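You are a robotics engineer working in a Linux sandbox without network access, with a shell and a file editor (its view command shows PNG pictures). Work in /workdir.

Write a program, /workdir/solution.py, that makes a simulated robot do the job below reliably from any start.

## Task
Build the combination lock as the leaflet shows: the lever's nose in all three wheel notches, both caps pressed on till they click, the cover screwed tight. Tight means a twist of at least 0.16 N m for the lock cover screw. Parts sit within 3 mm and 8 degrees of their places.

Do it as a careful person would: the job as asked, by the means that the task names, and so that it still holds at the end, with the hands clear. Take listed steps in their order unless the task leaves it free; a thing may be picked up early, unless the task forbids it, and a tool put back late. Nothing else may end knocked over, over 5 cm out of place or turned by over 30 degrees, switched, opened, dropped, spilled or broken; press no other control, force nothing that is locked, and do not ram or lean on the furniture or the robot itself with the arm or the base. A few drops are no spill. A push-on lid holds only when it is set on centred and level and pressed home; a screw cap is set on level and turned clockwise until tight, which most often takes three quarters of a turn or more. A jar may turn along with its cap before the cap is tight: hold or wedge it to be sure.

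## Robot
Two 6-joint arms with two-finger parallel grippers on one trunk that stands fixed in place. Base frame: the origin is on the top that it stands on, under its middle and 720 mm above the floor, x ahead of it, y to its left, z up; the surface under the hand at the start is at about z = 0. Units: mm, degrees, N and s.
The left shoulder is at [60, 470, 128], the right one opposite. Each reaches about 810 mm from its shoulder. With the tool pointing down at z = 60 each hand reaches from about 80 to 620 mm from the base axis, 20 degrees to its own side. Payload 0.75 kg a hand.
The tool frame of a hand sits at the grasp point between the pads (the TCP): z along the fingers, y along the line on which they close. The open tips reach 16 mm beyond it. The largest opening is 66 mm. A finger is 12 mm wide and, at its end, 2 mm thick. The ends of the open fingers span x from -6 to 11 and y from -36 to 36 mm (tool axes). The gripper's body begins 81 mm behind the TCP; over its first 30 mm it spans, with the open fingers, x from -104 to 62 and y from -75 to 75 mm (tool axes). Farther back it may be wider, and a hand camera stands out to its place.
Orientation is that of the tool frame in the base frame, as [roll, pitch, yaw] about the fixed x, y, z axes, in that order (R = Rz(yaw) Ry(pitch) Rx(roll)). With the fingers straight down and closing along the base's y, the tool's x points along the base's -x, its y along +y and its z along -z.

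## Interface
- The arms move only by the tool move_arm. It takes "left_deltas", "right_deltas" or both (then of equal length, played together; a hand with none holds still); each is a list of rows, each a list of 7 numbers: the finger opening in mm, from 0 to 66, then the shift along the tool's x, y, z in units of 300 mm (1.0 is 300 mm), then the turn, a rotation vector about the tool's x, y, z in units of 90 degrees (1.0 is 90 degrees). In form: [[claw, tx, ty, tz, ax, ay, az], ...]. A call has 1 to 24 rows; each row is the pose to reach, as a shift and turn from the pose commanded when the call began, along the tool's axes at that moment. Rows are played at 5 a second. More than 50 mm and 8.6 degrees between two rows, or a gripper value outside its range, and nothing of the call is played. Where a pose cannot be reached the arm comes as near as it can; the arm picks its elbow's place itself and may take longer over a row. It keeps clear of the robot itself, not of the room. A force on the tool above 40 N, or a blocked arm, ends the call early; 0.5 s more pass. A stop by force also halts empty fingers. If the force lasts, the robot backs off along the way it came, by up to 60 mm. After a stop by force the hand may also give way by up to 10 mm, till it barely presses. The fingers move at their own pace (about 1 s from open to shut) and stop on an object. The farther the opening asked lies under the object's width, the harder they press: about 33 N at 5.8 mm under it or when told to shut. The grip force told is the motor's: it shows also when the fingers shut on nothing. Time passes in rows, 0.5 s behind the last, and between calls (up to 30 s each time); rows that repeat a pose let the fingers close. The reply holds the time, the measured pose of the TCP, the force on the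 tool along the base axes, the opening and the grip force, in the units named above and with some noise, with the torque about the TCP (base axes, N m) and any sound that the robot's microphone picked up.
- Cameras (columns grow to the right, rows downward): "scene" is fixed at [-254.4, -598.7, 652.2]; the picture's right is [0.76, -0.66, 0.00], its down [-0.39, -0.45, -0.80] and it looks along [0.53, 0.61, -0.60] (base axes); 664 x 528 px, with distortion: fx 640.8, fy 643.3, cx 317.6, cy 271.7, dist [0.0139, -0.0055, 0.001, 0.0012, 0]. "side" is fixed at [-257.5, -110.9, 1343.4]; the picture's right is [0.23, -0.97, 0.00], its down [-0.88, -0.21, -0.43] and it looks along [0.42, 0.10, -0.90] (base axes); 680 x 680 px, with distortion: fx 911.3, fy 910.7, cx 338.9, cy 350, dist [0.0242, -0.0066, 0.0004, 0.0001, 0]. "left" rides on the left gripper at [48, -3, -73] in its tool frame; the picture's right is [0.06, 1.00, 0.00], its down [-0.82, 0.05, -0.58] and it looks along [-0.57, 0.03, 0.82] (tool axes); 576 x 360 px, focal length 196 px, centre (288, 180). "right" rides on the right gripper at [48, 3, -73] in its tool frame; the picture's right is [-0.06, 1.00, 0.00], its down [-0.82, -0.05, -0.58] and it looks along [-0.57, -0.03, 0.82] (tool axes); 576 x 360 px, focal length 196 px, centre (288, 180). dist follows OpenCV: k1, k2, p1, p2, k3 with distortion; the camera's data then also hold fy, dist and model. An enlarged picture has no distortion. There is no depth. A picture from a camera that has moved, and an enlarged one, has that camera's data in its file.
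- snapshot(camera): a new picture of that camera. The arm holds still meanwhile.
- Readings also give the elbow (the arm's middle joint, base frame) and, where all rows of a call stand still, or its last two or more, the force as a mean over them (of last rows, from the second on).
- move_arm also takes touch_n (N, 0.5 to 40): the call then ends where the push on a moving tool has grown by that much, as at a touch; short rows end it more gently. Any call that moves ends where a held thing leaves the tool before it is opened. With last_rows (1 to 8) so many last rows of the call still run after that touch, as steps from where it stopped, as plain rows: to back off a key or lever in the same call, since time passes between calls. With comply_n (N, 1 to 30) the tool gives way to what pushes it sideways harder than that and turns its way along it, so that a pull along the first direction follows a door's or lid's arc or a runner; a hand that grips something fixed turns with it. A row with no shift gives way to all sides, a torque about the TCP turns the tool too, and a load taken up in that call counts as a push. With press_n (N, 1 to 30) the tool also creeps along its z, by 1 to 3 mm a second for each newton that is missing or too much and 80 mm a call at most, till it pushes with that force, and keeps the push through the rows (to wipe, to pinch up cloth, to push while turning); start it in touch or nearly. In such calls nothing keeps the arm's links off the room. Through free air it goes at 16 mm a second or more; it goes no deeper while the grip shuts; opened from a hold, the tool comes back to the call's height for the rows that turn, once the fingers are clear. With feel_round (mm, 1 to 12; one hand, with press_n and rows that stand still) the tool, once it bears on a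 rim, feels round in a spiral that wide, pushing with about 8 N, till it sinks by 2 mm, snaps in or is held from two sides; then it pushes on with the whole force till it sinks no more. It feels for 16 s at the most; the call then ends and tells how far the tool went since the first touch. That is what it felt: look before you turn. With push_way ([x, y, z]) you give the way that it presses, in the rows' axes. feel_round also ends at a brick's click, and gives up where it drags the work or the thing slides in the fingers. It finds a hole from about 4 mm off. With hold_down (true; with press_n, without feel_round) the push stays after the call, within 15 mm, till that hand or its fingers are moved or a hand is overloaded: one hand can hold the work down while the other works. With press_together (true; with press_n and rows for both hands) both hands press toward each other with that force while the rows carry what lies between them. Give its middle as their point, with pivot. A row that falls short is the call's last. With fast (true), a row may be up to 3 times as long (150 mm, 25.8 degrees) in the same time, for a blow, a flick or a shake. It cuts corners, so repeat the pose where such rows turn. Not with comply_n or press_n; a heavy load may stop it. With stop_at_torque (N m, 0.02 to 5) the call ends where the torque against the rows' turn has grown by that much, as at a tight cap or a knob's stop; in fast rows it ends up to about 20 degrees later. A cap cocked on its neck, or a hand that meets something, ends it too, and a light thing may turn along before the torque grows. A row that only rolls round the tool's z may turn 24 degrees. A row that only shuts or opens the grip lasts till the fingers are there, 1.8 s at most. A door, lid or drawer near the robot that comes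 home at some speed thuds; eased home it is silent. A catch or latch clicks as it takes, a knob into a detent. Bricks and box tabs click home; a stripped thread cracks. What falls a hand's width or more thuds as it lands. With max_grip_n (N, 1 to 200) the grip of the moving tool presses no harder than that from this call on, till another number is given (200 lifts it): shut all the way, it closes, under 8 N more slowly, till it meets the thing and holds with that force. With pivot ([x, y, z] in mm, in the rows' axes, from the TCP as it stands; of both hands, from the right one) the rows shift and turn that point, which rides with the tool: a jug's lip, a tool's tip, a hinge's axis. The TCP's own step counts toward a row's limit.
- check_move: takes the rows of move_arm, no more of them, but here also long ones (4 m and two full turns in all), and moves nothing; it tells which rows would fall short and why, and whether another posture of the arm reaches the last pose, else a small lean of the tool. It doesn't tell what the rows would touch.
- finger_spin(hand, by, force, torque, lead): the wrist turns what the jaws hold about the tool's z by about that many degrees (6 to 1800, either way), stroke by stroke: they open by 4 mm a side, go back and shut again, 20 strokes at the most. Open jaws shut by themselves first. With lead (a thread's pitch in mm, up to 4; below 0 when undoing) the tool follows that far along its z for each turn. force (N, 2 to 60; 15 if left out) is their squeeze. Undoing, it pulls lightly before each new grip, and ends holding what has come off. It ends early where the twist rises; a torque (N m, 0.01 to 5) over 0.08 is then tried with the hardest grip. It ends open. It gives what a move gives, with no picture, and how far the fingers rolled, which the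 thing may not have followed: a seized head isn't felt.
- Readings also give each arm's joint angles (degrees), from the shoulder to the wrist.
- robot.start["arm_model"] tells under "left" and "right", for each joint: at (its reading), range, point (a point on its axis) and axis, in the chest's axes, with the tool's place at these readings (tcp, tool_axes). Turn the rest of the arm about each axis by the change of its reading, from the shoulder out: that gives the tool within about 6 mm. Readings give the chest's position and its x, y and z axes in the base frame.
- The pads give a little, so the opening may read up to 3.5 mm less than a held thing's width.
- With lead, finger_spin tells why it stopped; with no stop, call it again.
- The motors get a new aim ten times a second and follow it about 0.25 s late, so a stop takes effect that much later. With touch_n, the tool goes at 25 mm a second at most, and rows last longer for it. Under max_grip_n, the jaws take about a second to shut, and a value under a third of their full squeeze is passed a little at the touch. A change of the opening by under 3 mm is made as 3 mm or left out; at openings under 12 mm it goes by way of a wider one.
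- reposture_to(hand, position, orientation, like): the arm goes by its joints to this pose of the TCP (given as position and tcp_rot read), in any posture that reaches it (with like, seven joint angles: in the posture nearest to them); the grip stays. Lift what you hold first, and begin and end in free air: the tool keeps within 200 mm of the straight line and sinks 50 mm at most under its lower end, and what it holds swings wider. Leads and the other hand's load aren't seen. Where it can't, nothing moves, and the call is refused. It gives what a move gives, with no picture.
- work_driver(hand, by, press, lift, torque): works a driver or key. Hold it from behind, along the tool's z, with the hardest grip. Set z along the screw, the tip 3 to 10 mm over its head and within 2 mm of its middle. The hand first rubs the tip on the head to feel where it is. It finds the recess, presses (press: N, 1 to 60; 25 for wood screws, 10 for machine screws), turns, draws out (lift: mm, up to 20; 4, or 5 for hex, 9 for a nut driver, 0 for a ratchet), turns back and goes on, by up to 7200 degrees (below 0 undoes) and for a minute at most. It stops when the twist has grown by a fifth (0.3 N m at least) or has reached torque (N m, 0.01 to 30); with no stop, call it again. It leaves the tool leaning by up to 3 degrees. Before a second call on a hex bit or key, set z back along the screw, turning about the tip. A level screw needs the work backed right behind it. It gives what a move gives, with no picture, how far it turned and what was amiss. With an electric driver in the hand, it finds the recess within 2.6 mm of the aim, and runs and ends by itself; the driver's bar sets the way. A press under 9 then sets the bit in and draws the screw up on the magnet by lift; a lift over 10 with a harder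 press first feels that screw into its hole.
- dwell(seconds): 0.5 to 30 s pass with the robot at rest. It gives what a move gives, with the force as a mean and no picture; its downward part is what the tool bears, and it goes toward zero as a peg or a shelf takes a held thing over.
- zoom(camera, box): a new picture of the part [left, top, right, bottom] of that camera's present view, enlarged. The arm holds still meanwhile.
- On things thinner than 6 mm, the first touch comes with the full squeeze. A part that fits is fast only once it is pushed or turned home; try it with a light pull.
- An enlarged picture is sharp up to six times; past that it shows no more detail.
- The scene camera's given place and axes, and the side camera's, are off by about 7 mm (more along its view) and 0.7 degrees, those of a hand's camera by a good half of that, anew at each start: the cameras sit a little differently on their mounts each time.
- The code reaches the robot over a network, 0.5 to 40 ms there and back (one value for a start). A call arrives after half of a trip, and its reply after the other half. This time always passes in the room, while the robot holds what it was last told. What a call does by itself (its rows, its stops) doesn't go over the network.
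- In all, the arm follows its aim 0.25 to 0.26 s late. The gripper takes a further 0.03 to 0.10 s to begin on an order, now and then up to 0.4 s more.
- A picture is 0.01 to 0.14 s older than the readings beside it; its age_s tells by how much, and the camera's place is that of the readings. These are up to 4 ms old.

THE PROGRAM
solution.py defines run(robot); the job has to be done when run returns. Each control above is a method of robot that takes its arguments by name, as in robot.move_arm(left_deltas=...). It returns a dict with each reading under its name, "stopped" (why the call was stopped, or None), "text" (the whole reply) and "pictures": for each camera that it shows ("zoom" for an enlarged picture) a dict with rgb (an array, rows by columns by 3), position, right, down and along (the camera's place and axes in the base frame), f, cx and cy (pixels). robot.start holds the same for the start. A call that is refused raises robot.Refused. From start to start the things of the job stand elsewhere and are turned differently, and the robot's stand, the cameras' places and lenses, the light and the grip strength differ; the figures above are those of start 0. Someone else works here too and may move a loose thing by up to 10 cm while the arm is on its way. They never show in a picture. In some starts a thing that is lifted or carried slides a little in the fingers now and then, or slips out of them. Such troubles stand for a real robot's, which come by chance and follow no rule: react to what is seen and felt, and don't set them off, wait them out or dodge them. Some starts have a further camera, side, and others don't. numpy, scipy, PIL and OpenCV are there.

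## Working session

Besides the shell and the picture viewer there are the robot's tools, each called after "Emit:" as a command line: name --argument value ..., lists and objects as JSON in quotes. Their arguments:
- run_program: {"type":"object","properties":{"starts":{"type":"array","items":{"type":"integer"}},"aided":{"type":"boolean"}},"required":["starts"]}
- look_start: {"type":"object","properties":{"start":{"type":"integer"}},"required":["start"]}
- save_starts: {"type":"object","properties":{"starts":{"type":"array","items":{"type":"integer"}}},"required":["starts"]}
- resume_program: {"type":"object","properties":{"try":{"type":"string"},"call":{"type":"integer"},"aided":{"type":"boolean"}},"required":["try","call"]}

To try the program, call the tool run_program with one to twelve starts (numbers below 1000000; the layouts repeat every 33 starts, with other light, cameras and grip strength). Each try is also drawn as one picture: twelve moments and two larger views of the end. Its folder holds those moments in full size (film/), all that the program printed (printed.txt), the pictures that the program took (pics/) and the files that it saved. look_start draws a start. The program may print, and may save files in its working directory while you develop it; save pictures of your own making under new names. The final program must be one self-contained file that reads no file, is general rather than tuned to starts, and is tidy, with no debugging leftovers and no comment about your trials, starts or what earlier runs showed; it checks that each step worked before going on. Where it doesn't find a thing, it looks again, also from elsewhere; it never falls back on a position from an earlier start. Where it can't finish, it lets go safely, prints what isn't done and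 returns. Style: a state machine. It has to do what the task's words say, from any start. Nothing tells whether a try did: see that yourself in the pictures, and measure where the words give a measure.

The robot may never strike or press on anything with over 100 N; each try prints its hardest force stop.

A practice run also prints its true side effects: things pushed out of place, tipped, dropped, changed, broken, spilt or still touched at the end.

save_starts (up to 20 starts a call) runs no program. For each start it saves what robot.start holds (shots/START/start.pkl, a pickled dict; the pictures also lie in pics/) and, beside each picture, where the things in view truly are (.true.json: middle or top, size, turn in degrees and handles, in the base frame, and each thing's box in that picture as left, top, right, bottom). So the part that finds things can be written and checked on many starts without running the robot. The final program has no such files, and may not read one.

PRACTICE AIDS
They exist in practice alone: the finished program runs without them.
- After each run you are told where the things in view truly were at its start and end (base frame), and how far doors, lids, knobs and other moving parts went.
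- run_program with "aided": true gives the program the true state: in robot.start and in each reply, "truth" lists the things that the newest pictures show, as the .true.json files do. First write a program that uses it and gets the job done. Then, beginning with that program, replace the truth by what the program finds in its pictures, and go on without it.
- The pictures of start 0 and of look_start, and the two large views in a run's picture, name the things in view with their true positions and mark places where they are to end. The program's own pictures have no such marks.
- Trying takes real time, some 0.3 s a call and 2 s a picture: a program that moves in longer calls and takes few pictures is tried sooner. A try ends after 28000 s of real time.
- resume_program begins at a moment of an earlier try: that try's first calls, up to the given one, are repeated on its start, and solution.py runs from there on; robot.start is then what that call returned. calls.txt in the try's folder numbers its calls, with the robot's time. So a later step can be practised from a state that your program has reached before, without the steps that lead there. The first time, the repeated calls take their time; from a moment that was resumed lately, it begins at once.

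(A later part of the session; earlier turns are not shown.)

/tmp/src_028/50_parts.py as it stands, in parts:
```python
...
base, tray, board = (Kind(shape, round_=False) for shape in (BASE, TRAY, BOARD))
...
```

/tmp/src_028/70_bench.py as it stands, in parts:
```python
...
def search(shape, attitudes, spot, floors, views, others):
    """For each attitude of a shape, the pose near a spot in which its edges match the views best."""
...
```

```bash
cd /workdir && awk '/\[362\] == inspect lever/{f=1} /== plan spring/{f=0} f' runs/028_start9/notes.txt | grep -v "hue\|RSS\| land " | cut -c1-150 | head -70; for s in 1 3 8 9 16 19 20 22; do echo "--- $s"; grep -E "SEATED (lever|bolt|cover)|NOTCH|BOLT \[" runs/028_start$s/notes.txt | grep -v " fit " | cut -c1-100| tr '\n' ';' | sed 's/  */ /g; s/SEATED //g'; echo; done
```

```text
[362] == inspect lever call 362 t 619.5 real 1163 cpu 136
[364]   fit 105 BASE [-0.2  -0.05  0.01  0.   -0.    0.01] score 0.58 n 511
[364]   fit 106 LEVER [ 0.81  0.22  3.29 -0.39  0.59 -2.72] score 0.44 n 185
[364]   fit 107 LEVER [ 0.9  -0.06  0.89  0.42  0.84 -3.11] score 0.48 n 192
[364]   fit 108 LEVER [ 0.87 -0.25 -2.2   0.94  0.75 -2.98] score 0.48 n 197
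[364] SEATED lever [-0.05 -0.28  5.67  0.74 -0.95 -2.98] [0.44, 0.48, 0.48]
[364] == plan lever call 364 t 619.5 real 1164 cpu 137
[364] PLAN lever right 3.6 final tilts [1, 0] [ 65.  43.  57.   1.  80. -22.] [ 66.  43.  56.  -0.  80. -24.] pt [ 3.5  0.  21.8]
[364] == approach lever call 364 t 619.5 real 1164 cpu 137
[367]   fit 109 LEVER [ 0.52 -0.18  0.03  0.01 -0.02 -2.91] score 0.57 n 162
[367] AT lever 0.57 162
[367] == grasp lever call 367 t 623.8 real 1168 cpu 137
[370]   grip 17.5 32.9 miss [-0.12 -0.    0.64]
[371] == align lever call 371 t 632.2 real 1177 cpu 137
[375]   fit 110 BASE [ 0.19 -0.02  0.01  0.    0.    0.  ] score 0.60 n 467
[375]   fit 111 LEVER [-0.58  0.21  0.53  0.12 -0.69 -0.41] score 0.60 n 211
[375]   fit 112 LEVER [-1.48  0.16 -0.64  0.1   0.71 -0.39] score 0.63 n 210
[375]   fit 113 LEVER [-2.44  0.14 -0.92  0.18  0.74 -0.65] score 0.50 n 211
[375]   HELD [-0.45  0.19  0.59  0.12 -0.69 -0.41] [0.6, 0.63, 0.5]
[375] == enter lever call 375 t 635.6 real 1181 cpu 137
[380]   push 27.0 0 [0.05 1.39 9.37] [3.2, 6.0, 13.9] 17.5
[380] == peck lever call 380 t 644.9 real 1193 cpu 137
[383]   fit 114 BASE [-0.15  0.07  0.01  0.    0.   -0.05] score 0.60 n 549
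[383]   fit 115 LEVER [-0.54  0.19  0.61  0.11 -0.42 -0.37] score 0.61 n 211
[383]   fit 116 LEVER [-1.38  0.14 -0.72  0.08  0.79 -0.33] score 0.64 n 210
[383]   fit 117 LEVER [-1.1   0.15 -0.25  0.11  1.14 -0.47] score 0.36 n 211
[383]   HELD [-0.46  0.18  0.65  0.11 -0.42 -0.37] [0.61, 0.64, 0.36]
[383]   PECK [-0.   1.3]
[383] == enter lever call 383 t 646.2 real 1196 cpu 138
[388]   push 27.0 0 [0.41 0.83 9.26] [2.9, 5.3, 15.4] 17.5
[388] == peck lever call 388 t 655.6 real 1213 cpu 138
[391]   fit 118 BASE [-0.03  0.02  0.01  0.    0.    0.04] score 0.58 n 534
[391]   fit 119 LEVER [-0.54  0.2   0.65  0.1  -0.38 -0.38] score 0.62 n 211
[391]   fit 120 LEVER [-1.4   0.15 -0.7   0.07  0.76 -0.35] score 0.64 n 210
[391]   fit 121 LEVER [-1.94  0.14 -0.84  0.12  2.37 -0.47] score 0.50 n 210
[391]   HELD [-0.47  0.18  0.68  0.1  -0.38 -0.38] [0.62, 0.64, 0.5]
[391]   PECK [-0.  -1.3]
[391] == enter lever call 391 t 656.9 real 1216 cpu 138
[396]   push 27.0 0 [-1.33  0.24 -0.75] [4.0, 9.5, 8.0] 17.5
[396] == insert lever call 396 t 666.3 real 1231 cpu 138
[397]   push 18.2 0 [-0.32 -0.23  5.3 ] [3.5, 5.9, 11.8] 17.5
[398]   push 18.2 4 [-0.04 -0.02  5.13] [0.9, 3.1, 12.9] 17.5
[399]   wiggle 3 0 0 5.320715721037487 [0.6, 2.2, 2.8]
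[400]   wiggle -3 0 0 5.307865217014836 [0.7, 1.8, 5.2]
[401]   wiggle 0 1.5 0 5.390195877752703 [-6.3, -15.6, 1.5]
[402]   wiggle 0 -1.5 0 5.114940727215412 [4.7, 12.0, 6.5]
[403]   wiggle 0 0 1.5 5.139374104370134 [-1.9, -6.5, 4.9]
[404]   wiggle 0 0 -1.5 5.138983699123813 [-8.2, -14.4, 2.5]
[405]   wiggle 6 0 0 5.34734830039578 [0.3, -0.3, 2.2]
[406]   wiggle -6 0 0 5.324503398730613 [-6.0, -11.5, 1.6]
[408] == inspect lever call 408 t 680.4 real 1278 cpu 138
[410]   fit 122 BASE [0.06 0.18 0.   0.   0.   0.05] score 0.59 n 624
[410]   fit 123 LEVER [ 0.54 -0.13  2.02  0.29  1.15 -5.29] score 0.58 n 190
[410]   fit 124 LEVER [ 0.54 -0.35 -0.49  1.38  1.14 -5.22] score 0.58 n 193
[410]   fit 125 LEVER [ 0.52 -0.55 -2.51  2.25  0.99 -4.96] score 0.54 n 200
[410] SEATED lever [-0.03  0.47  1.98  1.14 -0.3  -5.29] [0.58, 0.58, 0.54]
[410] == choose lever call 410 t 680.4 real 1280 cpu 139
[410] == plan lever cap call 410 t 680.4 real 1280 cpu 139
[410] PLAN lever cap right 3.5 final tilts [10, 10] [ 50.  41.  69.  10.  67. 107.] [ 62.  39.  62.  10.  77. 104.] pt [ 2.37  0.   17.7 ]
[410] == approach lever cap call 410 t 680.4 real 1280 cpu 139
[414]   fit 126 LEVER_CAP [-0.26  0.39  0.12  0.04 -0.01 -0.  ] score 0.48 n 173
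[414] AT lever cap 0.48 173
[414]   fit 127 LEVER_CAP [-0.15  0.46 -0.39  0.   -0.01 -0.  ] score 0.49 n 154
[414]   hollow 0.4 flipped 0.49 1.0
[414] == grasp lever cap call 414 t 690.4 real 1289 cpu 140
[417]   grip 14.9 32.4 miss [ 0.73  0.   -0.95]
[418] == align lever cap call 418 t 698.4 real 1295 cpu 140
[422]   fit 128 BASE [-0.04  0.54  0.01 -0.    0.   -0.13] score 0.57 n 544
[422]   fit 129 LEVER_CAP [ 0.54 -0.01 -0.36  0.    0.09  0.  ] score 0.51 n 170
[422]   fit 130 LEVER_CAP [-0.04 -0.23 -1.2   0.01  0.32  0.06] score 0.45 n 170
--- 1
[116] NOTCH -0.7;[159] NOTCH -0.5;[200] NOTCH -0.0;[306] bolt [-1.04 0.11 1.78 0.18 0.57 0.19] [0.71, 0.7, 0.7];[306] BOLT [-1.14 0.5 0.01 -0. 0. -0.2 ];[448] lever [-0.72 0.56 4.19 -0.75 -3.32 -6.01] [0.56, 0.65, 0.65];[538] lever [-0.05 -0.37 2.82 0.01 -0.82 3.77] [0.65, 0.65, 0.66];[557] lever cap [ 0.02 -0.58 1.54 0. 0.31 0. ] [0.57, 0.56, 0.58];[629] cover [-0.28 0.23 0.9 -0.24 0.58 0.07] [0.72, 0.72, 0.72];
--- 3
[126] NOTCH -5.0;[151] NOTCH -0.2;[203] NOTCH -6.1;[331] NOTCH -0.0;[381] NOTCH -5.8;[402] NOTCH 0.1;[662] bolt [-0.34 0.71 3.59 -0.39 0.07 -0.65] [0.7, 0.7, 0.65];[662] BOLT [-0.76 -0.12 0.01 0. 0. -0.31];[687] lever [ 0.02 0.82 2.67 -1.06 -0.45 -0.84] [0.65, 0.64, 0.63];[710] lever cap [-0.47 -0.44 0.75 0.14 0.26 -0. ] [0.55, 0.56, 0.55];[870] cover [ 0.31 -0.7 4.3 -2.09 -0.56 0.21] [0.22, 0.31, 0.19];[913] cover [ 0.03 -0.16 6.64 -0.25 0.47 0.17] [0.05, 0.11, 0.11];
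--- 8
[116] NOTCH -0.7;[155] NOTCH -0.4;[193] NOTCH -0.1;[294] bolt [-0.12 -0.36 1.68 0.6 0.25 0.75] [0.66, 0.67, 0.67];[294] BOLT [-0.29 -0.26 0.01 0. -0. 0.24];[316] lever [-0.05 0.58 5.17 0.21 -2.82 0.37] [0.57, 0.63, 0.63];[348] lever [ 0.29 -0.19 3.77 0.82 -1.22 -4.44] [0.47, 0.57, 0.49];[378] lever [ 0.2 0.08 2.13 1.18 -0.15 -1.77] [0.42, 0.41, 0.41];[398] lever cap [ 0.23 -0.09 1.31 -0.25 0.02 0. ] [0.58, 0.56, 0.56];[488] cover [-0.91 0.48 1.62 -0.11 -0.18 0.1 ] [0.66, 0.66, 0.65];
--- 9
[116] NOTCH -0.5;[159] NOTCH -0.8;[199] NOTCH -0.3;[289] bolt [-0.04 0.39 2.62 -0.53 0.9 -0.06] [0.69, 0.69, 0.69];[289] BOLT [-0.23 0.07 0.01 0. 0. 0.36];[330] lever [-0.22 -0.56 5.31 0.98 -2.03 0.88] [0.6, 0.63, 0.64];[364] lever [-0.05 -0.28 5.67 0.74 -0.95 -2.98] [0.44, 0.48, 0.48];[410] lever [-0.03 0.47 1.98 1.14 -0.3 -5.29] [0.58, 0.58, 0.54];[434] lever cap [0.02 0.09 2.22 0.18 0.35 0. ] [0.54, 0.54, 0.53];[505] cover [0.1 0.11 1.18 0.01 0.31 0.15] [0.67, 0.66, 0.66];
--- 16
[116] NOTCH -0.7;[160] NOTCH 0.6;[198] NOTCH -0.5;[273] bolt [ 0.07 -0.09 2.02 0.18 0.41 -0.13] [0.71, 0.72, 0.71];[273] BOLT [-0.03 0.32 0.01 -0. 0. -0.44];[295] lever [ 0.14 -0.35 3.43 0.73 -0.59 0.89] [0.62, 0.64, 0.63];[465] lever cap [-0.63 1. 0.93 0.08 0.57 -0. ] [0.55, 0.55, 0.55];[528] cover [ 0.52 0.09 2.64 -0.05 -0.17 0. ] [0.69, 0.69, 0.69];
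--- 19
[118] NOTCH -0.5;[159] NOTCH -0.3;[201] NOTCH -0.4;[295] bolt [-0.63 -0.1 2.35 0.31 0.95 0.08] [0.66, 0.67, 0.67];[295] BOLT [-0.55 0.32 0.01 -0. 0. -0.5 ];[340] lever [-0.28 -0.28 2.04 -0.05 -1.36 -0.12] [0.55, 0.58, 0.52];[362] lever cap [-0.58 0.3 0.51 -0.09 0.62 0. ] [0.52, 0.53, 0.52];[455] cover [ 0.7 0.47 2.5 -0.22 0.06 0.12] [0.68, 0.68, 0.68];
--- 20
[116] NOTCH -0.2;[157] NOTCH -0.8;[197] NOTCH 0.2;[306] bolt [0.07 0.09 1.97 0.16 0.37 0.83] [0.67, 0.68, 0.68];[306] BOLT [-0.07 0.37 0.01 0. 0. 0.24];[331] lever [ 0.1 -0.5 1.63 0.5 -0.81 0.52] [0.6, 0.61, 0.63];[352] lever cap [0.14 0.33 7.56 1.39 0.18 0.02] [0.56, 0.58, 0.59];[432] cover [-0.19 0.16 1.17 -0.06 0.43 0.06] [0.68, 0.68, 0.68];
--- 22
[116] NOTCH 1.2;[158] NOTCH 0.2;[200] NOTCH -0.6;[306] bolt [-0.57 0.25 1.55 0.43 0.51 0.11] [0.71, 0.71, 0.69];[306] BOLT [-0.67 0.39 0.01 -0. 0. -0.08];[353] lever [-0.03 -0.46 2.08 0.11 -0.86 1.17] [0.65, 0.67, 0.65];[377] lever cap [ 0.11 -0.28 0.88 0.03 -0.43 0. ] [0.61, 0.58, 0.59];[468] cover [-0.22 -0.15 2.94 0.45 0.15 0.05] [0.67, 0.67, 0.67];
```

```bash
cd /workdir && grep CAL runs/028_start*/notes.txt | cut -c15-170; awk '/== plan brass/{f=1} /== plan spacer 1/{f=0} f' runs/028_start3/notes.txt | grep -v "hue\|RSS" | cut -c1-150 | head -62
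```

```text
1/notes.txt:[95] CAL 0.3481266567295901 [array([-1.26,  0.  , -0.04,  2.72,  1.37,  3.15]), array([-1.29, -0.13,  0.45,  3.97, -0.35, -3.26])]
1/notes.txt:[418] CAL 0.3575502196818503 [array([-1.27,  0.02, -0.12,  2.68,  1.39,  3.72]), array([-1.28, -0.16,  0.44,  3.93, -0.34, -2.71])]
16/notes.txt:[95] CAL 0.2848272218549406 [array([ 1.03,  0.17, -0.12, -1.27, -0.95,  1.27]), array([ 0.2 ,  0.21, -0.02, -2.26,  1.29,  0.05])]
16/notes.txt:[418] CAL 0.26667095099913607 [array([ 0.91,  0.15, -0.11, -1.22, -0.9 ,  1.29]), array([ 0.23,  0.18,  0.06, -2.28,  1.17,  0.07])]
16/notes.txt:[1040] CAL 0.28233457730304135 [array([ 0.99,  0.18, -0.14, -1.27, -0.91,  1.32]), array([ 0.22,  0.24, -0.01, -2.29,  1.26,  0.16])]
19/notes.txt:[95] CAL 0.3555374878857148 [array([ 0.83,  0.27, -0.16, -4.15,  0.02,  1.06]), array([ 0.93, -0.14,  0.35, -0.11, -2.99,  0.67])]
19/notes.txt:[655] CAL 0.38258106879671155 [array([ 0.76,  0.17, -0.05, -4.21, -0.09,  1.13]), array([ 0.82,  0.01,  0.02, -0.15, -2.75,  0.24])]
20/notes.txt:[95] CAL 0.2516903977417452 [array([-0.67, -0.1 , -0.13,  0.92, -0.01, -4.52]), array([-0.11, -0.26,  0.33,  1.28, -2.31, -3.32])]
20/notes.txt:[646] CAL 0.23822639799405979 [array([-0.67, -0.07, -0.15,  0.94, -0.01, -4.52]), array([-0.08, -0.14,  0.18,  1.26, -2.22, -3.33])]
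22/notes.txt:[95] CAL 0.30011771604531723 [array([ 0.68,  0.16, -0.3 , -2.4 ,  0.09, -1.16]), array([-0.04, -0.1 , -0.35,  0.15,  0.31,  0.06])]
22/notes.txt:[772] CAL 0.38585660641441644 [array([ 0.61,  0.16, -0.24, -2.37,  0.08, -1.45]), array([-0.05, -0.11, -0.29,  0.2 ,  0.22, -0.25])]
22/notes.txt:[868] CAL 0.3036605621619839 [array([ 0.76,  0.17, -0.27, -2.42,  0.12, -1.13]), array([-0.14, -0.12, -0.32,  0.39,  0.36, -0.52])]
3/notes.txt:[95] CAL 0.32389592879739937 [array([ 1.6 ,  0.37, -0.15, -5.3 ,  1.16,  7.46]), array([ 1.62,  0.15, -0.12, -3.59, -0.17,  1.98])]
3/notes.txt:[308] CAL 0.3855174419616335 [array([ 1.38,  0.19, -0.01, -5.33,  1.05,  7.54]), array([ 1.45,  0.03, -0.08, -3.54, -0.27,  1.42])]
3/notes.txt:[643] CAL 0.3583155579117658 [array([ 1.54,  0.51, -0.22, -5.37,  1.12,  7.28]), array([ 1.52,  0.3 , -0.19, -3.48, -0.21,  1.98])]
3/notes.txt:[1013] CAL 0.3240871295549493 [array([ 1.5 ,  0.28, -0.16, -5.33,  1.18,  7.43]), array([ 1.58,  0.  , -0.02, -3.58, -0.21,  1.18])]
8/notes.txt:[95] CAL 0.3321550716788283 [array([-1.82, -0.07,  0.14,  2.94,  2.73,  2.56]), array([ 0.07, -0.06,  0.1 ,  1.42, -0.51,  0.77])]
9/notes.txt:[95] CAL 0.35756235616173593 [array([-0.45, -0.06, -0.18,  0.76, -0.74, -0.38]), array([ 1.33,  0.33, -0.23, -3.41, -1.82, -4.79])]
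[95] == plan brass wheel call 95 t 174.3 real 550 cpu 102
[95] PLAN brass wheel left 3.1 final tilts [10, 10] [ 20.  13. 115.  -3.  62. -16.] [ 63.  32.  80.  -3.  78. -16.] pt [ 3.07 -0.   10.76]
[95] == approach brass wheel call 95 t 174.3 real 551 cpu 102
[97]   land [ 0.48 -0.48  0.35] [ 0.07 -0.01 -0.07 -0.03 -0.04  0.19]
[98]   fit 1 WHEEL [ 0.08 -0.5  -0.28 -0.02  0.01 -0.42] score 0.77 n 168
[98] AT brass wheel 0.77 168
[98] == grasp brass wheel call 98 t 208.6 real 575 cpu 102
[99]   land [-0.94 -0.32 -0.36] [-0.04 -0.12  0.25  0.27 -0.21 -0.03]
[100]   grip 53.0 30.6 miss [-1.17  0.   -1.35]
[101] == align brass wheel call 101 t 214.1 real 582 cpu 102
[103]   land [-0.37 -0.89  0.75] [ 0.14  0.17 -0.42 -0.12  0.37  0.22]
[105]   fit 2 BASE [-1.65  0.87  0.   -0.    0.   -0.47] score 0.48 n 769
[105]   fit 3 WHEEL [ 0.15 -0.2   0.16  0.04 -0.35 -0.13] score 0.73 n 166
[105]   fit 4 WHEEL [ 0.2  -0.04 -1.51 -0.05 -1.35 -0.13] score 0.67 n 164
[105]   fit 5 WHEEL [-0.25 -0.04 -0.81 -0.01  0.87  0.33] score 0.36 n 166
[105]   HELD [ 0.19 -0.19  0.14  0.04 -0.35 -0.13] [0.73, 0.67, 0.36]
[105] == enter brass wheel call 105 t 219.2 real 591 cpu 103
[106]   land [-0.8   1.09 -0.29] [-0.07 -0.37  0.65  0.23 -0.46 -0.1 ]
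[107]   land [-0.01 -0.24 -0.94] [-0.03  0.16 -0.08  0.1   0.01 -0.1 ]
[108]   push 37.3 0 [ 0.08  0.84 -0.47] [0.4, 0.9, 1.8] 53.0
[108] == insert brass wheel call 108 t 224.9 real 598 cpu 103
[109]   push 28.8 0 [-0.19  0.05  1.25] [0.1, -0.3, 2.8] 53.0
[110]   push 20.8 0 [-0.05 -0.06  0.67] [-0.6, 0.8, 3.8] 53.0
[111]   push 12.8 0 [-0.15  0.31 -0.94] [0.7, -1.6, 1.9] 53.0
[112]   push 4.8 0 [-0.1   0.    1.37] [0.2, -1.6, 6.0] 53.0
[113]   push 2.0 0 [-0.2  -0.1   4.11] [2.1, -3.7, 10.3] 53.0
[114]   push 2.0 4 [-0.23 -0.11  4.09] [1.1, -1.7, 13.8] 53.0
[115]   wiggle 3 0 0 5.7451672772119196 [-3.1, 5.5, -2.0]
[116]   wiggle -3 0 0 4.365408569960493 [3.6, -6.9, 4.3]
[117]   wiggle 0 1.5 0 4.200073413085555 [-4.7, 10.0, 4.3]
[118]   wiggle 0 -1.5 0 4.230487432615277 [2.9, -8.3, 4.5]
[119]   wiggle 0 0 1.5 4.180788164895972 [-6.7, 10.3, 3.4]
[120]   wiggle 0 0 -1.5 4.375116267292128 [4.1, -5.3, 3.7]
[121]   wiggle 6 0 0 4.346198213688098 [-5.2, 10.7, 3.3]
[122]   wiggle -6 0 0 4.201074007358137 [2.2, -6.1, 4.3]
[124] == inspect brass wheel call 124 t 244.4 real 624 cpu 103
[126]   fit 6 BASE [ 0.39  0.09  0.    0.   -0.    0.13] score 0.46 n 925
[126]   fit 7 WHEEL [-0.24  0.07  3.26 -0.43  0.08 -5.02] score 0.82 n 136
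[126]   fit 8 WHEEL [-0.24  0.09 -0.57 -0.32  0.07 -4.99] score 0.82 n 136
[126]   fit 9 WHEEL [-0.26  0.13 -4.32 -0.06  0.1  -5.04] score 0.81 n 139
[126] SEATED brass wheel [-0.05 -0.24  3.26 -0.08 -0.43 -5.02] [0.82, 0.82, 0.81]
[126] NOTCH -5.0
[126] == plan brass wheel call 126 t 244.4 real 626 cpu 104
[126] PLAN brass wheel left 3.1 final tilts [10, 10] [ 63.  31.  81.  -4.  77. -21.] [ 63.  31.  80.  -3.  78. -16.] pt [ 3.07 -0.   10.76]
[126] == approach brass wheel call 126 t 244.4 real 627 cpu 104
[128]   land [-0.88 -0.92  1.16] [ 0.09 -0.06 -0.15  0.15  0.1  -0.  ]
[129]   fit 10 WHEEL [-0.39 -0.04 -0.06 -0.01  0.01 -0.09] score 0.81 n 141
[129] AT brass wheel 0.81 141
[129] == grasp brass wheel call 129 t 249.1 real 631 cpu 104
[130]   land [-0.08  0.78  1.93] [-0.05 -0.4   0.28  0.04 -0.07  0.11]
[131]   land [ 0.03 -0.33  1.94] [ 0.01 -0.06 -0.29  0.02  0.38  0.1 ]
[132]   land [ 0.22 -0.63  1.93] [-0.   -0.05 -0.32  0.03  0.32 -0.21]
[133]   grip 53.0 30.9 miss [0.51 0.   2.16]
[134] == align brass wheel call 134 t 260.4 real 644 cpu 104
[136]   land [-0.19  0.28  0.17] [ 0.04 -0.1   0.13 -0.09 -0.06 -0.12]
[138]   fit 11 BASE [-0.29  0.14  0.   -0.    0.   -0.14] score 0.49 n 818
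[138]   fit 12 WHEEL [ 0.   -0.18  0.03  0.02 -0.39 -0.36] score 0.74 n 164
[138]   fit 13 WHEEL [ 0.11 -0.05 -1.66 -0.04 -1.   -0.26] score 0.67 n 164
[138]   fit 14 WHEEL [-0.23 -0.03 -0.88 -0.    1.05 -0.12] score 0.36 n 166
[138]   HELD [ 0.08 -0.15  0.    0.02 -0.39 -0.36] [0.74, 0.67, 0.36]
[138] == enter brass wheel call 138 t 263.7 real 650 cpu 104
[139]   land [-1.04 -0.59  0.26] [ 0.1  -0.14  0.16  0.12 -0.21  0.5 ]
```

```bash
cd /workdir && cat > dev/push.py <<'E'
"""last push of each insertion: target height + lag, z force; SEATED height"""
import sys,re,glob
for d in sys.argv[1:]:
    out=[]; part=''; last=None; arm=''; lockz=''
    for l in open(d+'/notes.txt'):
        m=re.search(r'PLAN (.*?) (left|right)',l)
        if m: part=m[1][:3]+m[1][-1]; arm=m[2][0]
        m=re.search(r'push (\S+) (\d+) \[(.*?)\] \[(.*?)\]',l)
        if m: last=(float(m[1])+float(m[3].split()[2]),float(m[1]),float(m[4].split(',')[2]))
        m=re.search(r'SEATED .*?\[(.*?)\]',l)
        if m and last: out.append(f'{part}/{arm} {last[0]:.1f}({last[1]:.0f},{last[2]:.0f}N) v{float(m[1].split()[2]):.1f}'); last=None
        m=re.search(r'FOUND lock base.*\[(.*?)\]$',l)
        if m: lockz=m[1].split()[2]
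    print(d[5:],'z',lockz,' | '.join(out))
E
python3 dev/push.py runs/028_start{3,9,8,20}; cat src/30_camera.py | sed -n 75,177p
```

```text
028_start3 z -0.8 bral/l 6.1(2,14N) v3.3 | bral/l 3.0(0,14N) v3.2 | spa1/l 9.4(6,14N) v2.8 | stel/l 4.7(0,14N) v3.4 | stel/l 1.9(0,11N) v2.3 | spa2/l 9.8(8,6N) v1.9 | copl/l 3.0(0,13N) v2.7 | copl/l 2.2(0,10N) v2.9 | spa3/l 9.8(8,7N) v2.3 | dric/l 5.3(3,6N) v3.0 | posp/l -0.1(-4,12N) v2.8 | bolt/l 0.9(0,5N) v3.6 | levr/r 2.0(0,2N) v2.7 | levp/r 0.2(-7,12N) v0.8 | sprg/l 0.9(0,3N) v0.9 | plur/r 0.8(0,3N) v0.5 | covr/l 3.5(1,-2N) v4.3 | covr/l 52.4(48,10N) v6.6
028_start9 z -0.69 bral/l 1.5(1,4N) v-0.6 | spa1/l 8.6(8,3N) v0.5 | stel/l 1.8(0,5N) v-0.2 | spa2/l 7.1(8,3N) v0.4 | copl/l 3.0(0,5N) v-0.4 | spa3/l 6.1(7,3N) v1.0 | dric/l 3.3(3,2N) v0.8 | posp/r 1.5(-7,11N) v2.4 | bolt/r 2.4(0,6N) v2.6 | levr/r 2.7(0,6N) v5.3 | levr/r 5.3(0,14N) v5.7 | levr/r 23.3(18,13N) v2.0 | levp/r 2.0(-4,11N) v2.2 | sprg/r 1.1(0,11N) v1.9 | plur/l 0.6(0,5N) v-0.0 | covr/l 2.7(0,-0N) v1.2 | scr1/r 6.8(1,11N) v5.1 | scr2/r 8.7(1,12N) v4.3
028_start8 z -1.16 bral/l 2.6(2,6N) v-0.1 | spa1/l 6.9(7,2N) v0.5 | stel/l 2.1(0,6N) v-0.1 | spa2/l 6.2(6,4N) v0.8 | copl/l 1.5(0,3N) v-0.2 | spa3/l 7.8(8,2N) v0.9 | dric/l 1.9(2,2N) v0.7 | posp/r 0.1(-7,12N) v0.8 | bolt/r 1.6(0,8N) v1.7 | levr/r 2.8(0,8N) v5.2 | levr/r 5.4(0,15N) v3.8 | levr/r 4.3(0,12N) v2.1 | levp/r 1.8(-4,10N) v1.3 | sprg/r 1.3(0,3N) v1.5 | plur/l 0.6(0,6N) v0.9 | covr/l 1.2(0,5N) v1.6 | scr1/r 8.0(1,13N) v5.3 | scr2/r 4.8(-2,10N) v3.6
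028_start20 z -0.36 bral/l 2.1(2,6N) v-0.6 | spa1/l 7.0(7,3N) v0.6 | stel/l 1.4(0,4N) v-0.4 | spa2/l 6.2(6,3N) v0.5 | copl/l 1.9(0,6N) v-0.6 | spa3/l 5.6(6,3N) v0.6 | dric/l 0.8(2,4N) v0.2 | posp/l 0.3(-7,14N) v0.8 | bolt/r 1.7(0,2N) v2.0 | levr/l 1.9(0,10N) v1.6 | levp/r 1.2(-4,10N) v7.6 | sprg/r 0.3(0,3N) v1.3 | plur/r 0.7(0,5N) v0.7 | covr/l 1.6(0,-0N) v1.2 | scr1/r 6.9(1,11N) v5.0 | scr2/r 5.8(-2,11N) v2.8
    if len(keys) < 12:
        return np.zeros((0, 2)), np.zeros((0, 2)), np.zeros((0, 128), np.float32)
    spots = np.array([key.pt for key in keys]) - 0.25
    places = corner + cell * spots[:, ::-1]
    pixels, _ = view.project(np.c_[places, np.full(len(places), 5)])
    return pixels, places, np.sqrt(descriptors / descriptors.sum(1, keepdims=True))


def match_features(first, second, reach=75):
    """Index pairs of the features that two views share."""
    (_, here, mine), (_, there, yours) = first, second
    if min(len(here), len(there)) < 12 or norm(here.mean(0) - there.mean(0)) > 330:
        return np.zeros((0, 2), int)
    likeness = mine @ yours.T
    for axis in (X, Y):
        likeness *= abs(here[:, axis, None].astype(np.float32) - there[:, axis].astype(np.float32)) < reach
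    rows, best = np.arange(len(here)), likeness.argmax(1)
    top, mutual = likeness[rows, best], likeness.argmax(0)[best] == rows
    likeness[rows, best] = 0
    good = rows[mutual & (top > 0.88) & (1 - top < 0.7 * (1 - likeness.max(1)))]
    if len(good) >= 12:
        _, agree = cv2.findHomography(here[good], there[best[good]], cv2.RANSAC, 4.0)
        if agree is not None and agree.sum() >= 12:
            return np.c_[good, best[good]][agree.ravel() > 0]
    return np.zeros((0, 2), int)


def feature_tracks(views):
    """Landmarks seen three times or more: for each sighting its view, landmark and pixel; their places."""
    features = [bench_features(view) for view in views]
    first = np.cumsum([0] + [len(f[0]) for f in features])
    pairs = np.vstack([match_features(features[i], features[j]) + first[[i, j]]
                       for i in range(len(views)) for j in range(i)])
    graph = sparse.coo_matrix((np.ones(len(pairs)), pairs.T), shape=(first[-1], first[-1]))
    label = connected_components(graph, directed=False)[1]
    keep = np.bincount(label)[label] >= 3
    if keep.sum() < 300:
        raise Trouble('the pictures of the bench do not overlap')
    landmark = np.unique(label[keep], return_inverse=True)[1]
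    pixels, places = (np.vstack([f[k] for f in features])[keep] for k in (0, 1))
    points = np.zeros((landmark.max() + 1, 3))
    points[landmark, :2] = places
    return np.repeat(np.arange(len(views)), np.diff(first))[keep], landmark, pixels, points


def camera_slopes(view):
    """How the camera moves, in its own axes, with the six joint offsets and with its mount."""
    joints = view.told_joints + view.arm.offset + 0.01 * np.eye(6)
    moved = view.arm.forward(joints) @ view.arm.mount @ view.correction
    return np.c_[100 * pose_step(inv(view.pose) @ moved).T, np.eye(6)]


def adjust_bundle(arms, views, tracks, tolerances, mount_spread):
    """Fit joint offsets, camera mounts and landmarks to the sightings; gives the median error in pixels."""
    seen_in, landmark, pixels, points = tracks
    mounts = [arm.mount for arm in arms]
    count, rows = len(views), np.repeat(np.arange(2 * len(pixels)), 9)
    columns = np.c_[6 * seen_in[:, None] + np.arange(6), 6 * count + 3 * landmark[:, None] + np.arange(3)]
    spread = np.r_[np.tile([3.0] * 6 + [mount_spread] * 3 + [0.4] * 3, len(arms)),
                   np.tile([0.3] * 3 + [0.06] * 3, count)]
    stiffness = (0.4 / spread) ** 2
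    focal = np.array([view.focal for view in views])[seen_in, None]
    centre = np.array([view.centre for view in views])[seen_in]
    for tolerance in tolerances:
        poses = np.array([view.pose for view in views])[seen_in]
        local = np.einsum('nji,nj->ni', poses[:, :3, :3], points[landmark] - poses[:, :3, 3])
        error = pixels - centre - focal * local[:, :2] / local[:, 2:]
        weight = 1 / np.sqrt(1 + (error ** 2).sum(1) / tolerance ** 2)
        slope = np.zeros((len(local), 2, 3))
        slope[:, 0, 0] = slope[:, 1, 1] = focal[:, 0] / local[:, 2]
        slope[:, :, 2] = -focal * local[:, :2] / local[:, 2:] ** 2
        slope *= weight[:, None, None]
        blocks = np.concatenate([-slope, np.radians(np.cross(slope, local[:, None])),
                                 np.einsum('nak,njk->naj', slope, poses[:, :3, :3])], 2)
        jacobian = sparse.csr_matrix((blocks.ravel(), (rows, np.repeat(columns, 2, 0).ravel())))
        on_bench = np.zeros_like(points) + 1e-5
        on_bench[:, Z] += 0.1 / tolerance ** 2 / (1 + (points[:, Z] / (2 * tolerance)) ** 2) ** 2
        normal = (jacobian.T @ jacobian + sparse.diags(np.r_[np.zeros(6 * count), on_bench.ravel()])).tocsr()
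        pull = jacobian.T @ (error * weight[:, None]).ravel()
        pull[6 * count + Z::3] -= on_bench[:, Z] * points[:, Z]
        cameras, marks = slice(6 * count), slice(6 * count, None)
        loose = normal[marks, marks].tobsr((3, 3))
        loose.data[:] = inv(loose.data)
        coupling = normal[cameras, marks]
        reduced = normal[cameras, cameras].toarray() - (coupling @ loose @ coupling.T).toarray()
        chain = np.c_[np.zeros((6 * count, 12 * len(arms))), np.eye(6 * count)]
        for i, view in enumerate(views):
            k = arms.index(view.arm)
            chain[6 * i:6 * i + 6, 12 * k:12 * k + 12] = camera_slopes(view)
        now = np.concatenate([np.r_[arm.offset, pose_step(inv(mount) @ arm.mount)] for arm, mount in zip(arms, mounts)]
                             + [pose_step(view.correction) for view in views])
        step = np.linalg.solve(chain.T @ reduced @ chain + np.diag(stiffness),
                               chain.T @ (pull[cameras] - coupling @ (loose @ pull[marks])) - stiffness * now)
        points += np.clip(loose @ (pull[marks] - coupling.T @ (chain @ step)), -40, 40).reshape(-1, 3)
        for arm, change in zip(arms, step[:12 * len(arms)].reshape(-1, 12)):
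            arm.offset, arm.aim = arm.offset + change[:6], arm.aim + change[:6]
            arm.mount = arm.mount @ small_pose(change[6:])
        for view, change in zip(views, step[12 * len(arms):].reshape(-1, 6)):
            view.correction = view.correction @ small_pose(change)
            view.update()
    return float(np.median(norm(error, axis=1)))
```

```bash
cd /workdir && sed -n 1,74p src/30_camera.py; sed -n 135,240p src/40_shape.py; cat dev/lap.py; ls runs/028_start3 | grep -v ^ov | tr '\n' ' '
```

```text
# ---------------------------------------------------------------- cameras and their calibration

class View:
    """A hand camera's picture and the true pose it was taken from."""

    def __init__(self, arm, picture):
        self.arm, self.rgb = arm, np.asarray(picture['rgb'], np.uint8)
        self.focal = float(picture['f'])
        self.centre = np.array([picture['cx'], picture['cy']]) - 0.5
        self.size = np.array(self.rgb.shape[1::-1])
        self.told_joints = arm.inverse(told_camera(picture) @ inv(arm.told_mount))
        self.width = self.gap = arm.read('grip_width')
        self.correction = np.eye(4)
        self.update()

    def update(self):
        self.pose = self.arm.forward(self.told_joints + self.arm.offset) @ self.arm.mount @ self.correction
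        self.tool = self.pose @ inv(self.arm.mount)
        self.eye = self.pose[:3, 3]

    @property
    def fingers(self):
        return finger_shape(round(self.gap, 1)), self.tool

    def project(self, points):
        """Pixels and depths of points."""
        local = (points - self.eye) @ self.pose[:3, :3]
        depth = np.maximum(local[..., 2:], 1e-3)
        return self.focal * local[..., :2] / depth + self.centre, depth[..., 0]

    def inside(self, pixels, margin=2):
        return np.all((pixels >= margin) & (pixels < self.size - 1 - margin), -1)

    def on_plane(self, pixel, height):
        ray = self.pose[:3, :3] @ np.append((np.asarray(pixel) - self.centre) / self.focal, 1)
        return self.eye + ray * (height - self.eye[Z]) / ray[Z]

    def homography(self, corner, cell, height):
        """From a level grid (rows along x, columns along y) to pixels."""
        plane = np.array([[0, cell, corner[X]], [cell, 0, corner[Y]], [0, 0, height]], float)
        plane[:, 2] -= self.eye
        lens = np.array([[self.focal, 0, self.centre[0]], [0, self.focal, self.centre[1]], [0, 0, 1]])
        return lens @ self.pose[:3, :3].T @ plane

    def from_above(self, image, corner, cell, shape, height):
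        """An image of this view laid onto a level grid."""
        return cv2.warpPerspective(image, self.homography(corner, cell, height), shape[::-1],
                                   flags=cv2.INTER_LINEAR | cv2.WARP_INVERSE_MAP)


def take_view(arm, points=None):
    """A picture from a hand's camera, enlarged round the given points."""
    if points is None:
        return View(arm, arm.link.call('snapshot', camera=arm.side)['pictures'][arm.side])
    local = apply(inv(arm.pose @ arm.mount), points)
    pixels = np.clip(arm.lens[:2] + arm.lens[2] * local[:, :2] / np.maximum(local[:, 2:], 1), 0, arm.frame)
    size = arm.frame * np.clip(np.ceil(72 * (np.ptp(pixels, axis=0) / arm.frame).max()) / 72, 1 / 6, 1)
    corner = np.clip(np.rint((pixels.min(0) + pixels.max(0) - size) / 2), 0, arm.frame - size)
    box = np.rint(np.r_[corner, corner + size]).astype(int).tolist()
    return View(arm, arm.link.call('zoom', camera=arm.side, box=box)['pictures']['zoom'])


def bench_features(view, cell=0.7, size=720):
    """Upright SIFT features of a view laid onto the bench: pixels, places and descriptors."""
    corner = view.on_plane(view.size / 2, 0)[:2] - cell * size / 2
    grey = cv2.cvtColor(view.rgb, cv2.COLOR_RGB2GRAY).astype(np.float32)
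    grey = np.clip(120 * (grey / np.median(grey)) ** 0.6, 1, 255)
    flat = view.from_above(grey, corner, cell, (size, size), 5).astype(np.uint8)
    sift = cv2.SIFT_create(1300, contrastThreshold=0.008)
    found = sift.detect(flat, cv2.erode((flat > 0).astype(np.uint8), np.ones((15, 15))))
    keys = list({key.pt: key for key in found}.values())
    for key in keys:
        key.angle = 0
    keys, descriptors = sift.compute(flat, keys)
    points, tangents = shape.outline(eye)
    keep = view.inside(view.project(apply(pose, points))[0], 4)
    keep[keep] = ~shape.hides(points[keep], eye, -0.08)
    points, tangents = apply(pose, points[keep]), tangents[keep] @ pose[:3, :3].T
    keep = np.ones(len(points), bool)
    for other, place in [*others, view.fingers]:
        if other is not shape:
            keep[keep] = ~other.hides(apply(inv(place), points[keep]), apply(inv(place), view.eye), 0.4)
    pixels, depth = view.project(points[keep])
    along = view.project(points[keep] + 0.1 * tangents[keep])[0] - pixels
    return points[keep], pixels, unit(along)[:, ::-1] * [1, -1], view.focal / depth


@lru_cache(maxsize=12)
def log_picture(view, level):
    if level:
        return cv2.pyrDown(log_picture(view, level - 1))
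    return cv2.GaussianBlur(np.log(view.rgb.astype(np.float32) + 15), (0, 0), 0.8)


def sample(image, pixels):
    flat = pixels.reshape(len(pixels), -1, 2).astype(np.float32)
    values = cv2.remap(image, flat, None, cv2.INTER_LINEAR, borderMode=cv2.BORDER_REPLICATE)
    return values.reshape(pixels.shape[:-1] + image.shape[2:])


def edge_strength(across, along):
    """0 to 1, from the changes of log colour across and along an expected edge."""
    contrast = np.maximum(np.sqrt(np.maximum((across ** 2).sum(-1) - 3 * (along ** 2).sum(-1), 0)) - 0.015, 0)
    return contrast / (contrast + 0.1)


def find_edges(view, pixels, normals, reach):
    """Offsets along the normals to edges within about `reach` pixels, and how strong these are."""
    level = int(np.clip(np.ceil(np.log2(np.median(reach) / 3.2)), 0, 4))
    taps = np.arange(-10, 11)
    tangents = normals[:, ::-1] * [-1, 1]
    spots = (pixels[:, None, None] / 2 ** level + taps[:, None, None] * normals[:, None, None]
             + np.array([-1, 0, 1])[:, None] * tangents[:, None, None])
    strip = sample(log_picture(view, level), spots)
    strength = edge_strength((strip[:, 2:] - strip[:, :-2]).mean(2), strip[:, 1:-1, 2] - strip[:, 1:-1, 0])
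    before, peak, after = strength[:, :-2], strength[:, 1:-1], strength[:, 2:]
    offset = (taps[2:-2] + (before - after) / np.minimum(2 * (before + after - 2 * peak), -1e-6)) * 2 ** level
    weight = np.where((peak > before) & (peak >= after), peak * np.exp(-0.5 * (offset / reach[:, None]) ** 2), 0)
    return (weight ** 2 * offset).sum(1) / ((weight ** 2).sum(1) + 1e-9), weight.max(1)


@dataclass
class Fit:
    pose: np.ndarray
    score: float = 0.0
    seen: int = 0


def fit(shape, pose, views, spread, reach, axes=np.eye(4), others=(), slack=0.3):
    """Fit a shape's pose to the edges in some views.

    `spread` is how far each shift and turn along `axes` may go, `reach` how far off the edges may be
    at first, and `slack` how far the views may disagree. The score is the share of edges found.
    """
    frame = make_pose(apply(pose, shape.middle), axes[:3, :3])
    state = np.zeros(6 + 2 * len(views))
    stiffness = 1 / np.r_[spread, np.full(2 * len(views), slack if len(views) > 1 else 1e-3)] ** 2
    for blur in np.geomspace(reach, 0.3, 4 + int(2 * np.log2(max(reach / 0.3, 1)))).tolist() + [0.3]:
        placed = frame @ small_pose(state[:6]) @ inv(frame) @ pose
        normal, pull, found = np.diag(stiffness), -stiffness * state, []
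        for i, view in enumerate(views):
            points, pixels, normals, scale = seen_edges(shape, placed, view, others)
            if len(points) < 6:
                continue
            drift = slice(6 + 2 * i, 8 + 2 * i)
            width = np.hypot(blur * scale, 0.8)
            offset, strength = find_edges(view, pixels + scale[:, None] * state[drift], normals, width)
            lean = ((pixels - view.centre) * normals).sum(1) / view.focal
            push = np.c_[normals, -lean] @ view.pose[:3, :3].T @ frame[:3, :3]
            slopes = np.zeros((len(points), len(state)))
            slopes[:, :3], slopes[:, drift] = push, normals
            slopes[:, 3:6] = np.radians(np.cross(apply(inv(frame), points) - state[:3], push))
            weight = strength * (scale / width) ** 2 * min(1.0, 60 / len(points))
            normal += slopes.T @ (weight[:, None] * slopes)
            pull += slopes.T @ (weight * offset / scale)
            found.append(strength)
        state += np.linalg.solve(normal, pull)
    found = np.concatenate(found + [np.zeros(1)])
    return Fit(frame @ small_pose(state[:6]) @ inv(frame) @ pose, float(found.mean()), len(found) - 1)


def centre_on_fingers(arm, views):
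    """Correct the place of a hand camera by where it sees its own fingertips."""
    own = [view for view in views if view.arm is arm]
    fits = [fit(*view.fingers, [view], [2] * 3 + [0.01] * 3, 2.0) for view in own]
    error = np.median([apply(inv(view.tool), found.pose[:3, 3]) for view, found in zip(own, fits)], 0)
    arm.mount = shift(*-error) @ arm.mount
    for view in own:
        view.update()


def calibrate(arms, views):
    """Find the joint offsets and camera mounts; gives the median error in pixels."""
    tracks = feature_tracks(views)
    adjust_bundle(arms, views, tracks, np.geomspace(40, 0.6, 13).tolist() + [0.6] * 5, 6.0)
    for arm in arms:
        centre_on_fingers(arm, views)
    return adjust_bundle(arms, views, tracks, [2, 1, 0.6, 0.6, 0.6, 0.6], 0.1)


"""views of a survey lap of a full run, calibrated (cached):  lap(run, k) -> arms, views"""
from dev.off import *
from dev.off import _R
def lap(run, k):
    d = '/workdir/runs/' + run; L = pickle.load(open(d + '/log.pkl', 'rb'))
    for c in ('left', 'right'): L[0][2]['pictures'].setdefault(c, {})['rgb'] = np.zeros((360, 576, 3), 'uint8')
    R = _R(); R.start = L[0][2]; link = Link(R); arms = [Arm(link, 'left'), Arm(link, 'right')]
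    fs = sorted((f for f in glob.glob(d + '/pics/*.png') if '/000_' not in f), key=lambda f: int(os.path.basename(f).split('_')[0]))
    files = dict(zip([i for i, l in enumerate(L) if l[0] in ('snapshot', 'zoom')], fs))
    notes = open(d + '/notes.txt').read().splitlines(); at = lambda l: int(l[1:l.index(']')])
    a = [at(l) for l in notes if '== survey' in l][k]; b = next(at(l) for l in notes if ' CAL ' in l and at(l) > a); views = []
    for i, (n, kw, r) in enumerate(L[:b + 1]):
        if 'left_position' in r: link.reading = r
        if n == 'zoom' and i > a:
            p = dict(r['pictures']['zoom']); p['rgb'] = cv2.imread(files[i])[..., ::-1].copy(); v = View(arms[kw['camera'] == 'right'], p); v.i = i; views.append(v)
    f = f'{d}/cal{k}.pkl'
    if not os.path.exists(f):
        e = calibrate(arms, views); pickle.dump(([(a.offset, a.mount) for a in arms], [v.correction for v in views], e), open(f, 'wb'))
    A, C, e = pickle.load(open(f, 'rb'))
    for a, (o, m) in zip(arms, A): a.offset, a.mount = o, m
    for v, c in zip(views, C): v.correction = c; v.update()
    return arms, views
calls.txt film film.png log.pkl notes.txt pics printed.txt solution.py state_1013.pkl state_1026.pkl state_1034.pkl state_1043.pkl state_105.pkl state_1051.pkl state_124.pkl state_126.pkl state_138.pkl state_149.pkl state_151.pkl state_161.pkl state_171.pkl state_173.pkl state_184.pkl state_201.pkl state_203.pkl state_209.pkl state_210.pkl state_308.pkl state_318.pkl state_329.pkl state_331.pkl state_342.pkl state_351.pkl state_353.pkl state_363.pkl state_379.pkl state_381.pkl state_391.pkl state_400.pkl state_402.pkl state_412.pkl state_419.pkl state_424.pkl state_429.pkl state_431.pkl state_441.pkl state_449.pkl state_451.pkl state_461.pkl state_474.pkl state_482.pkl state_484.pkl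 state_498.pkl state_503.pkl state_508.pkl state_513.pkl state_519.pkl state_525.pkl state_530.pkl state_535.pkl state_544.pkl state_643.pkl state_655.pkl state_660.pkl state_662.pkl state_674.pkl state_685.pkl state_687.pkl state_697.pkl state_708.pkl state_710.pkl state_723.pkl state_737.pkl state_748.pkl state_760.pkl state_766.pkl state_772.pkl state_782.pkl state_784.pkl state_797.pkl state_803.pkl state_811.pkl state_813.pkl state_827.pkl state_834.pkl state_868.pkl state_870.pkl state_884.pkl state_897.pkl state_911.pkl state_913.pkl state_95.pkl 
```

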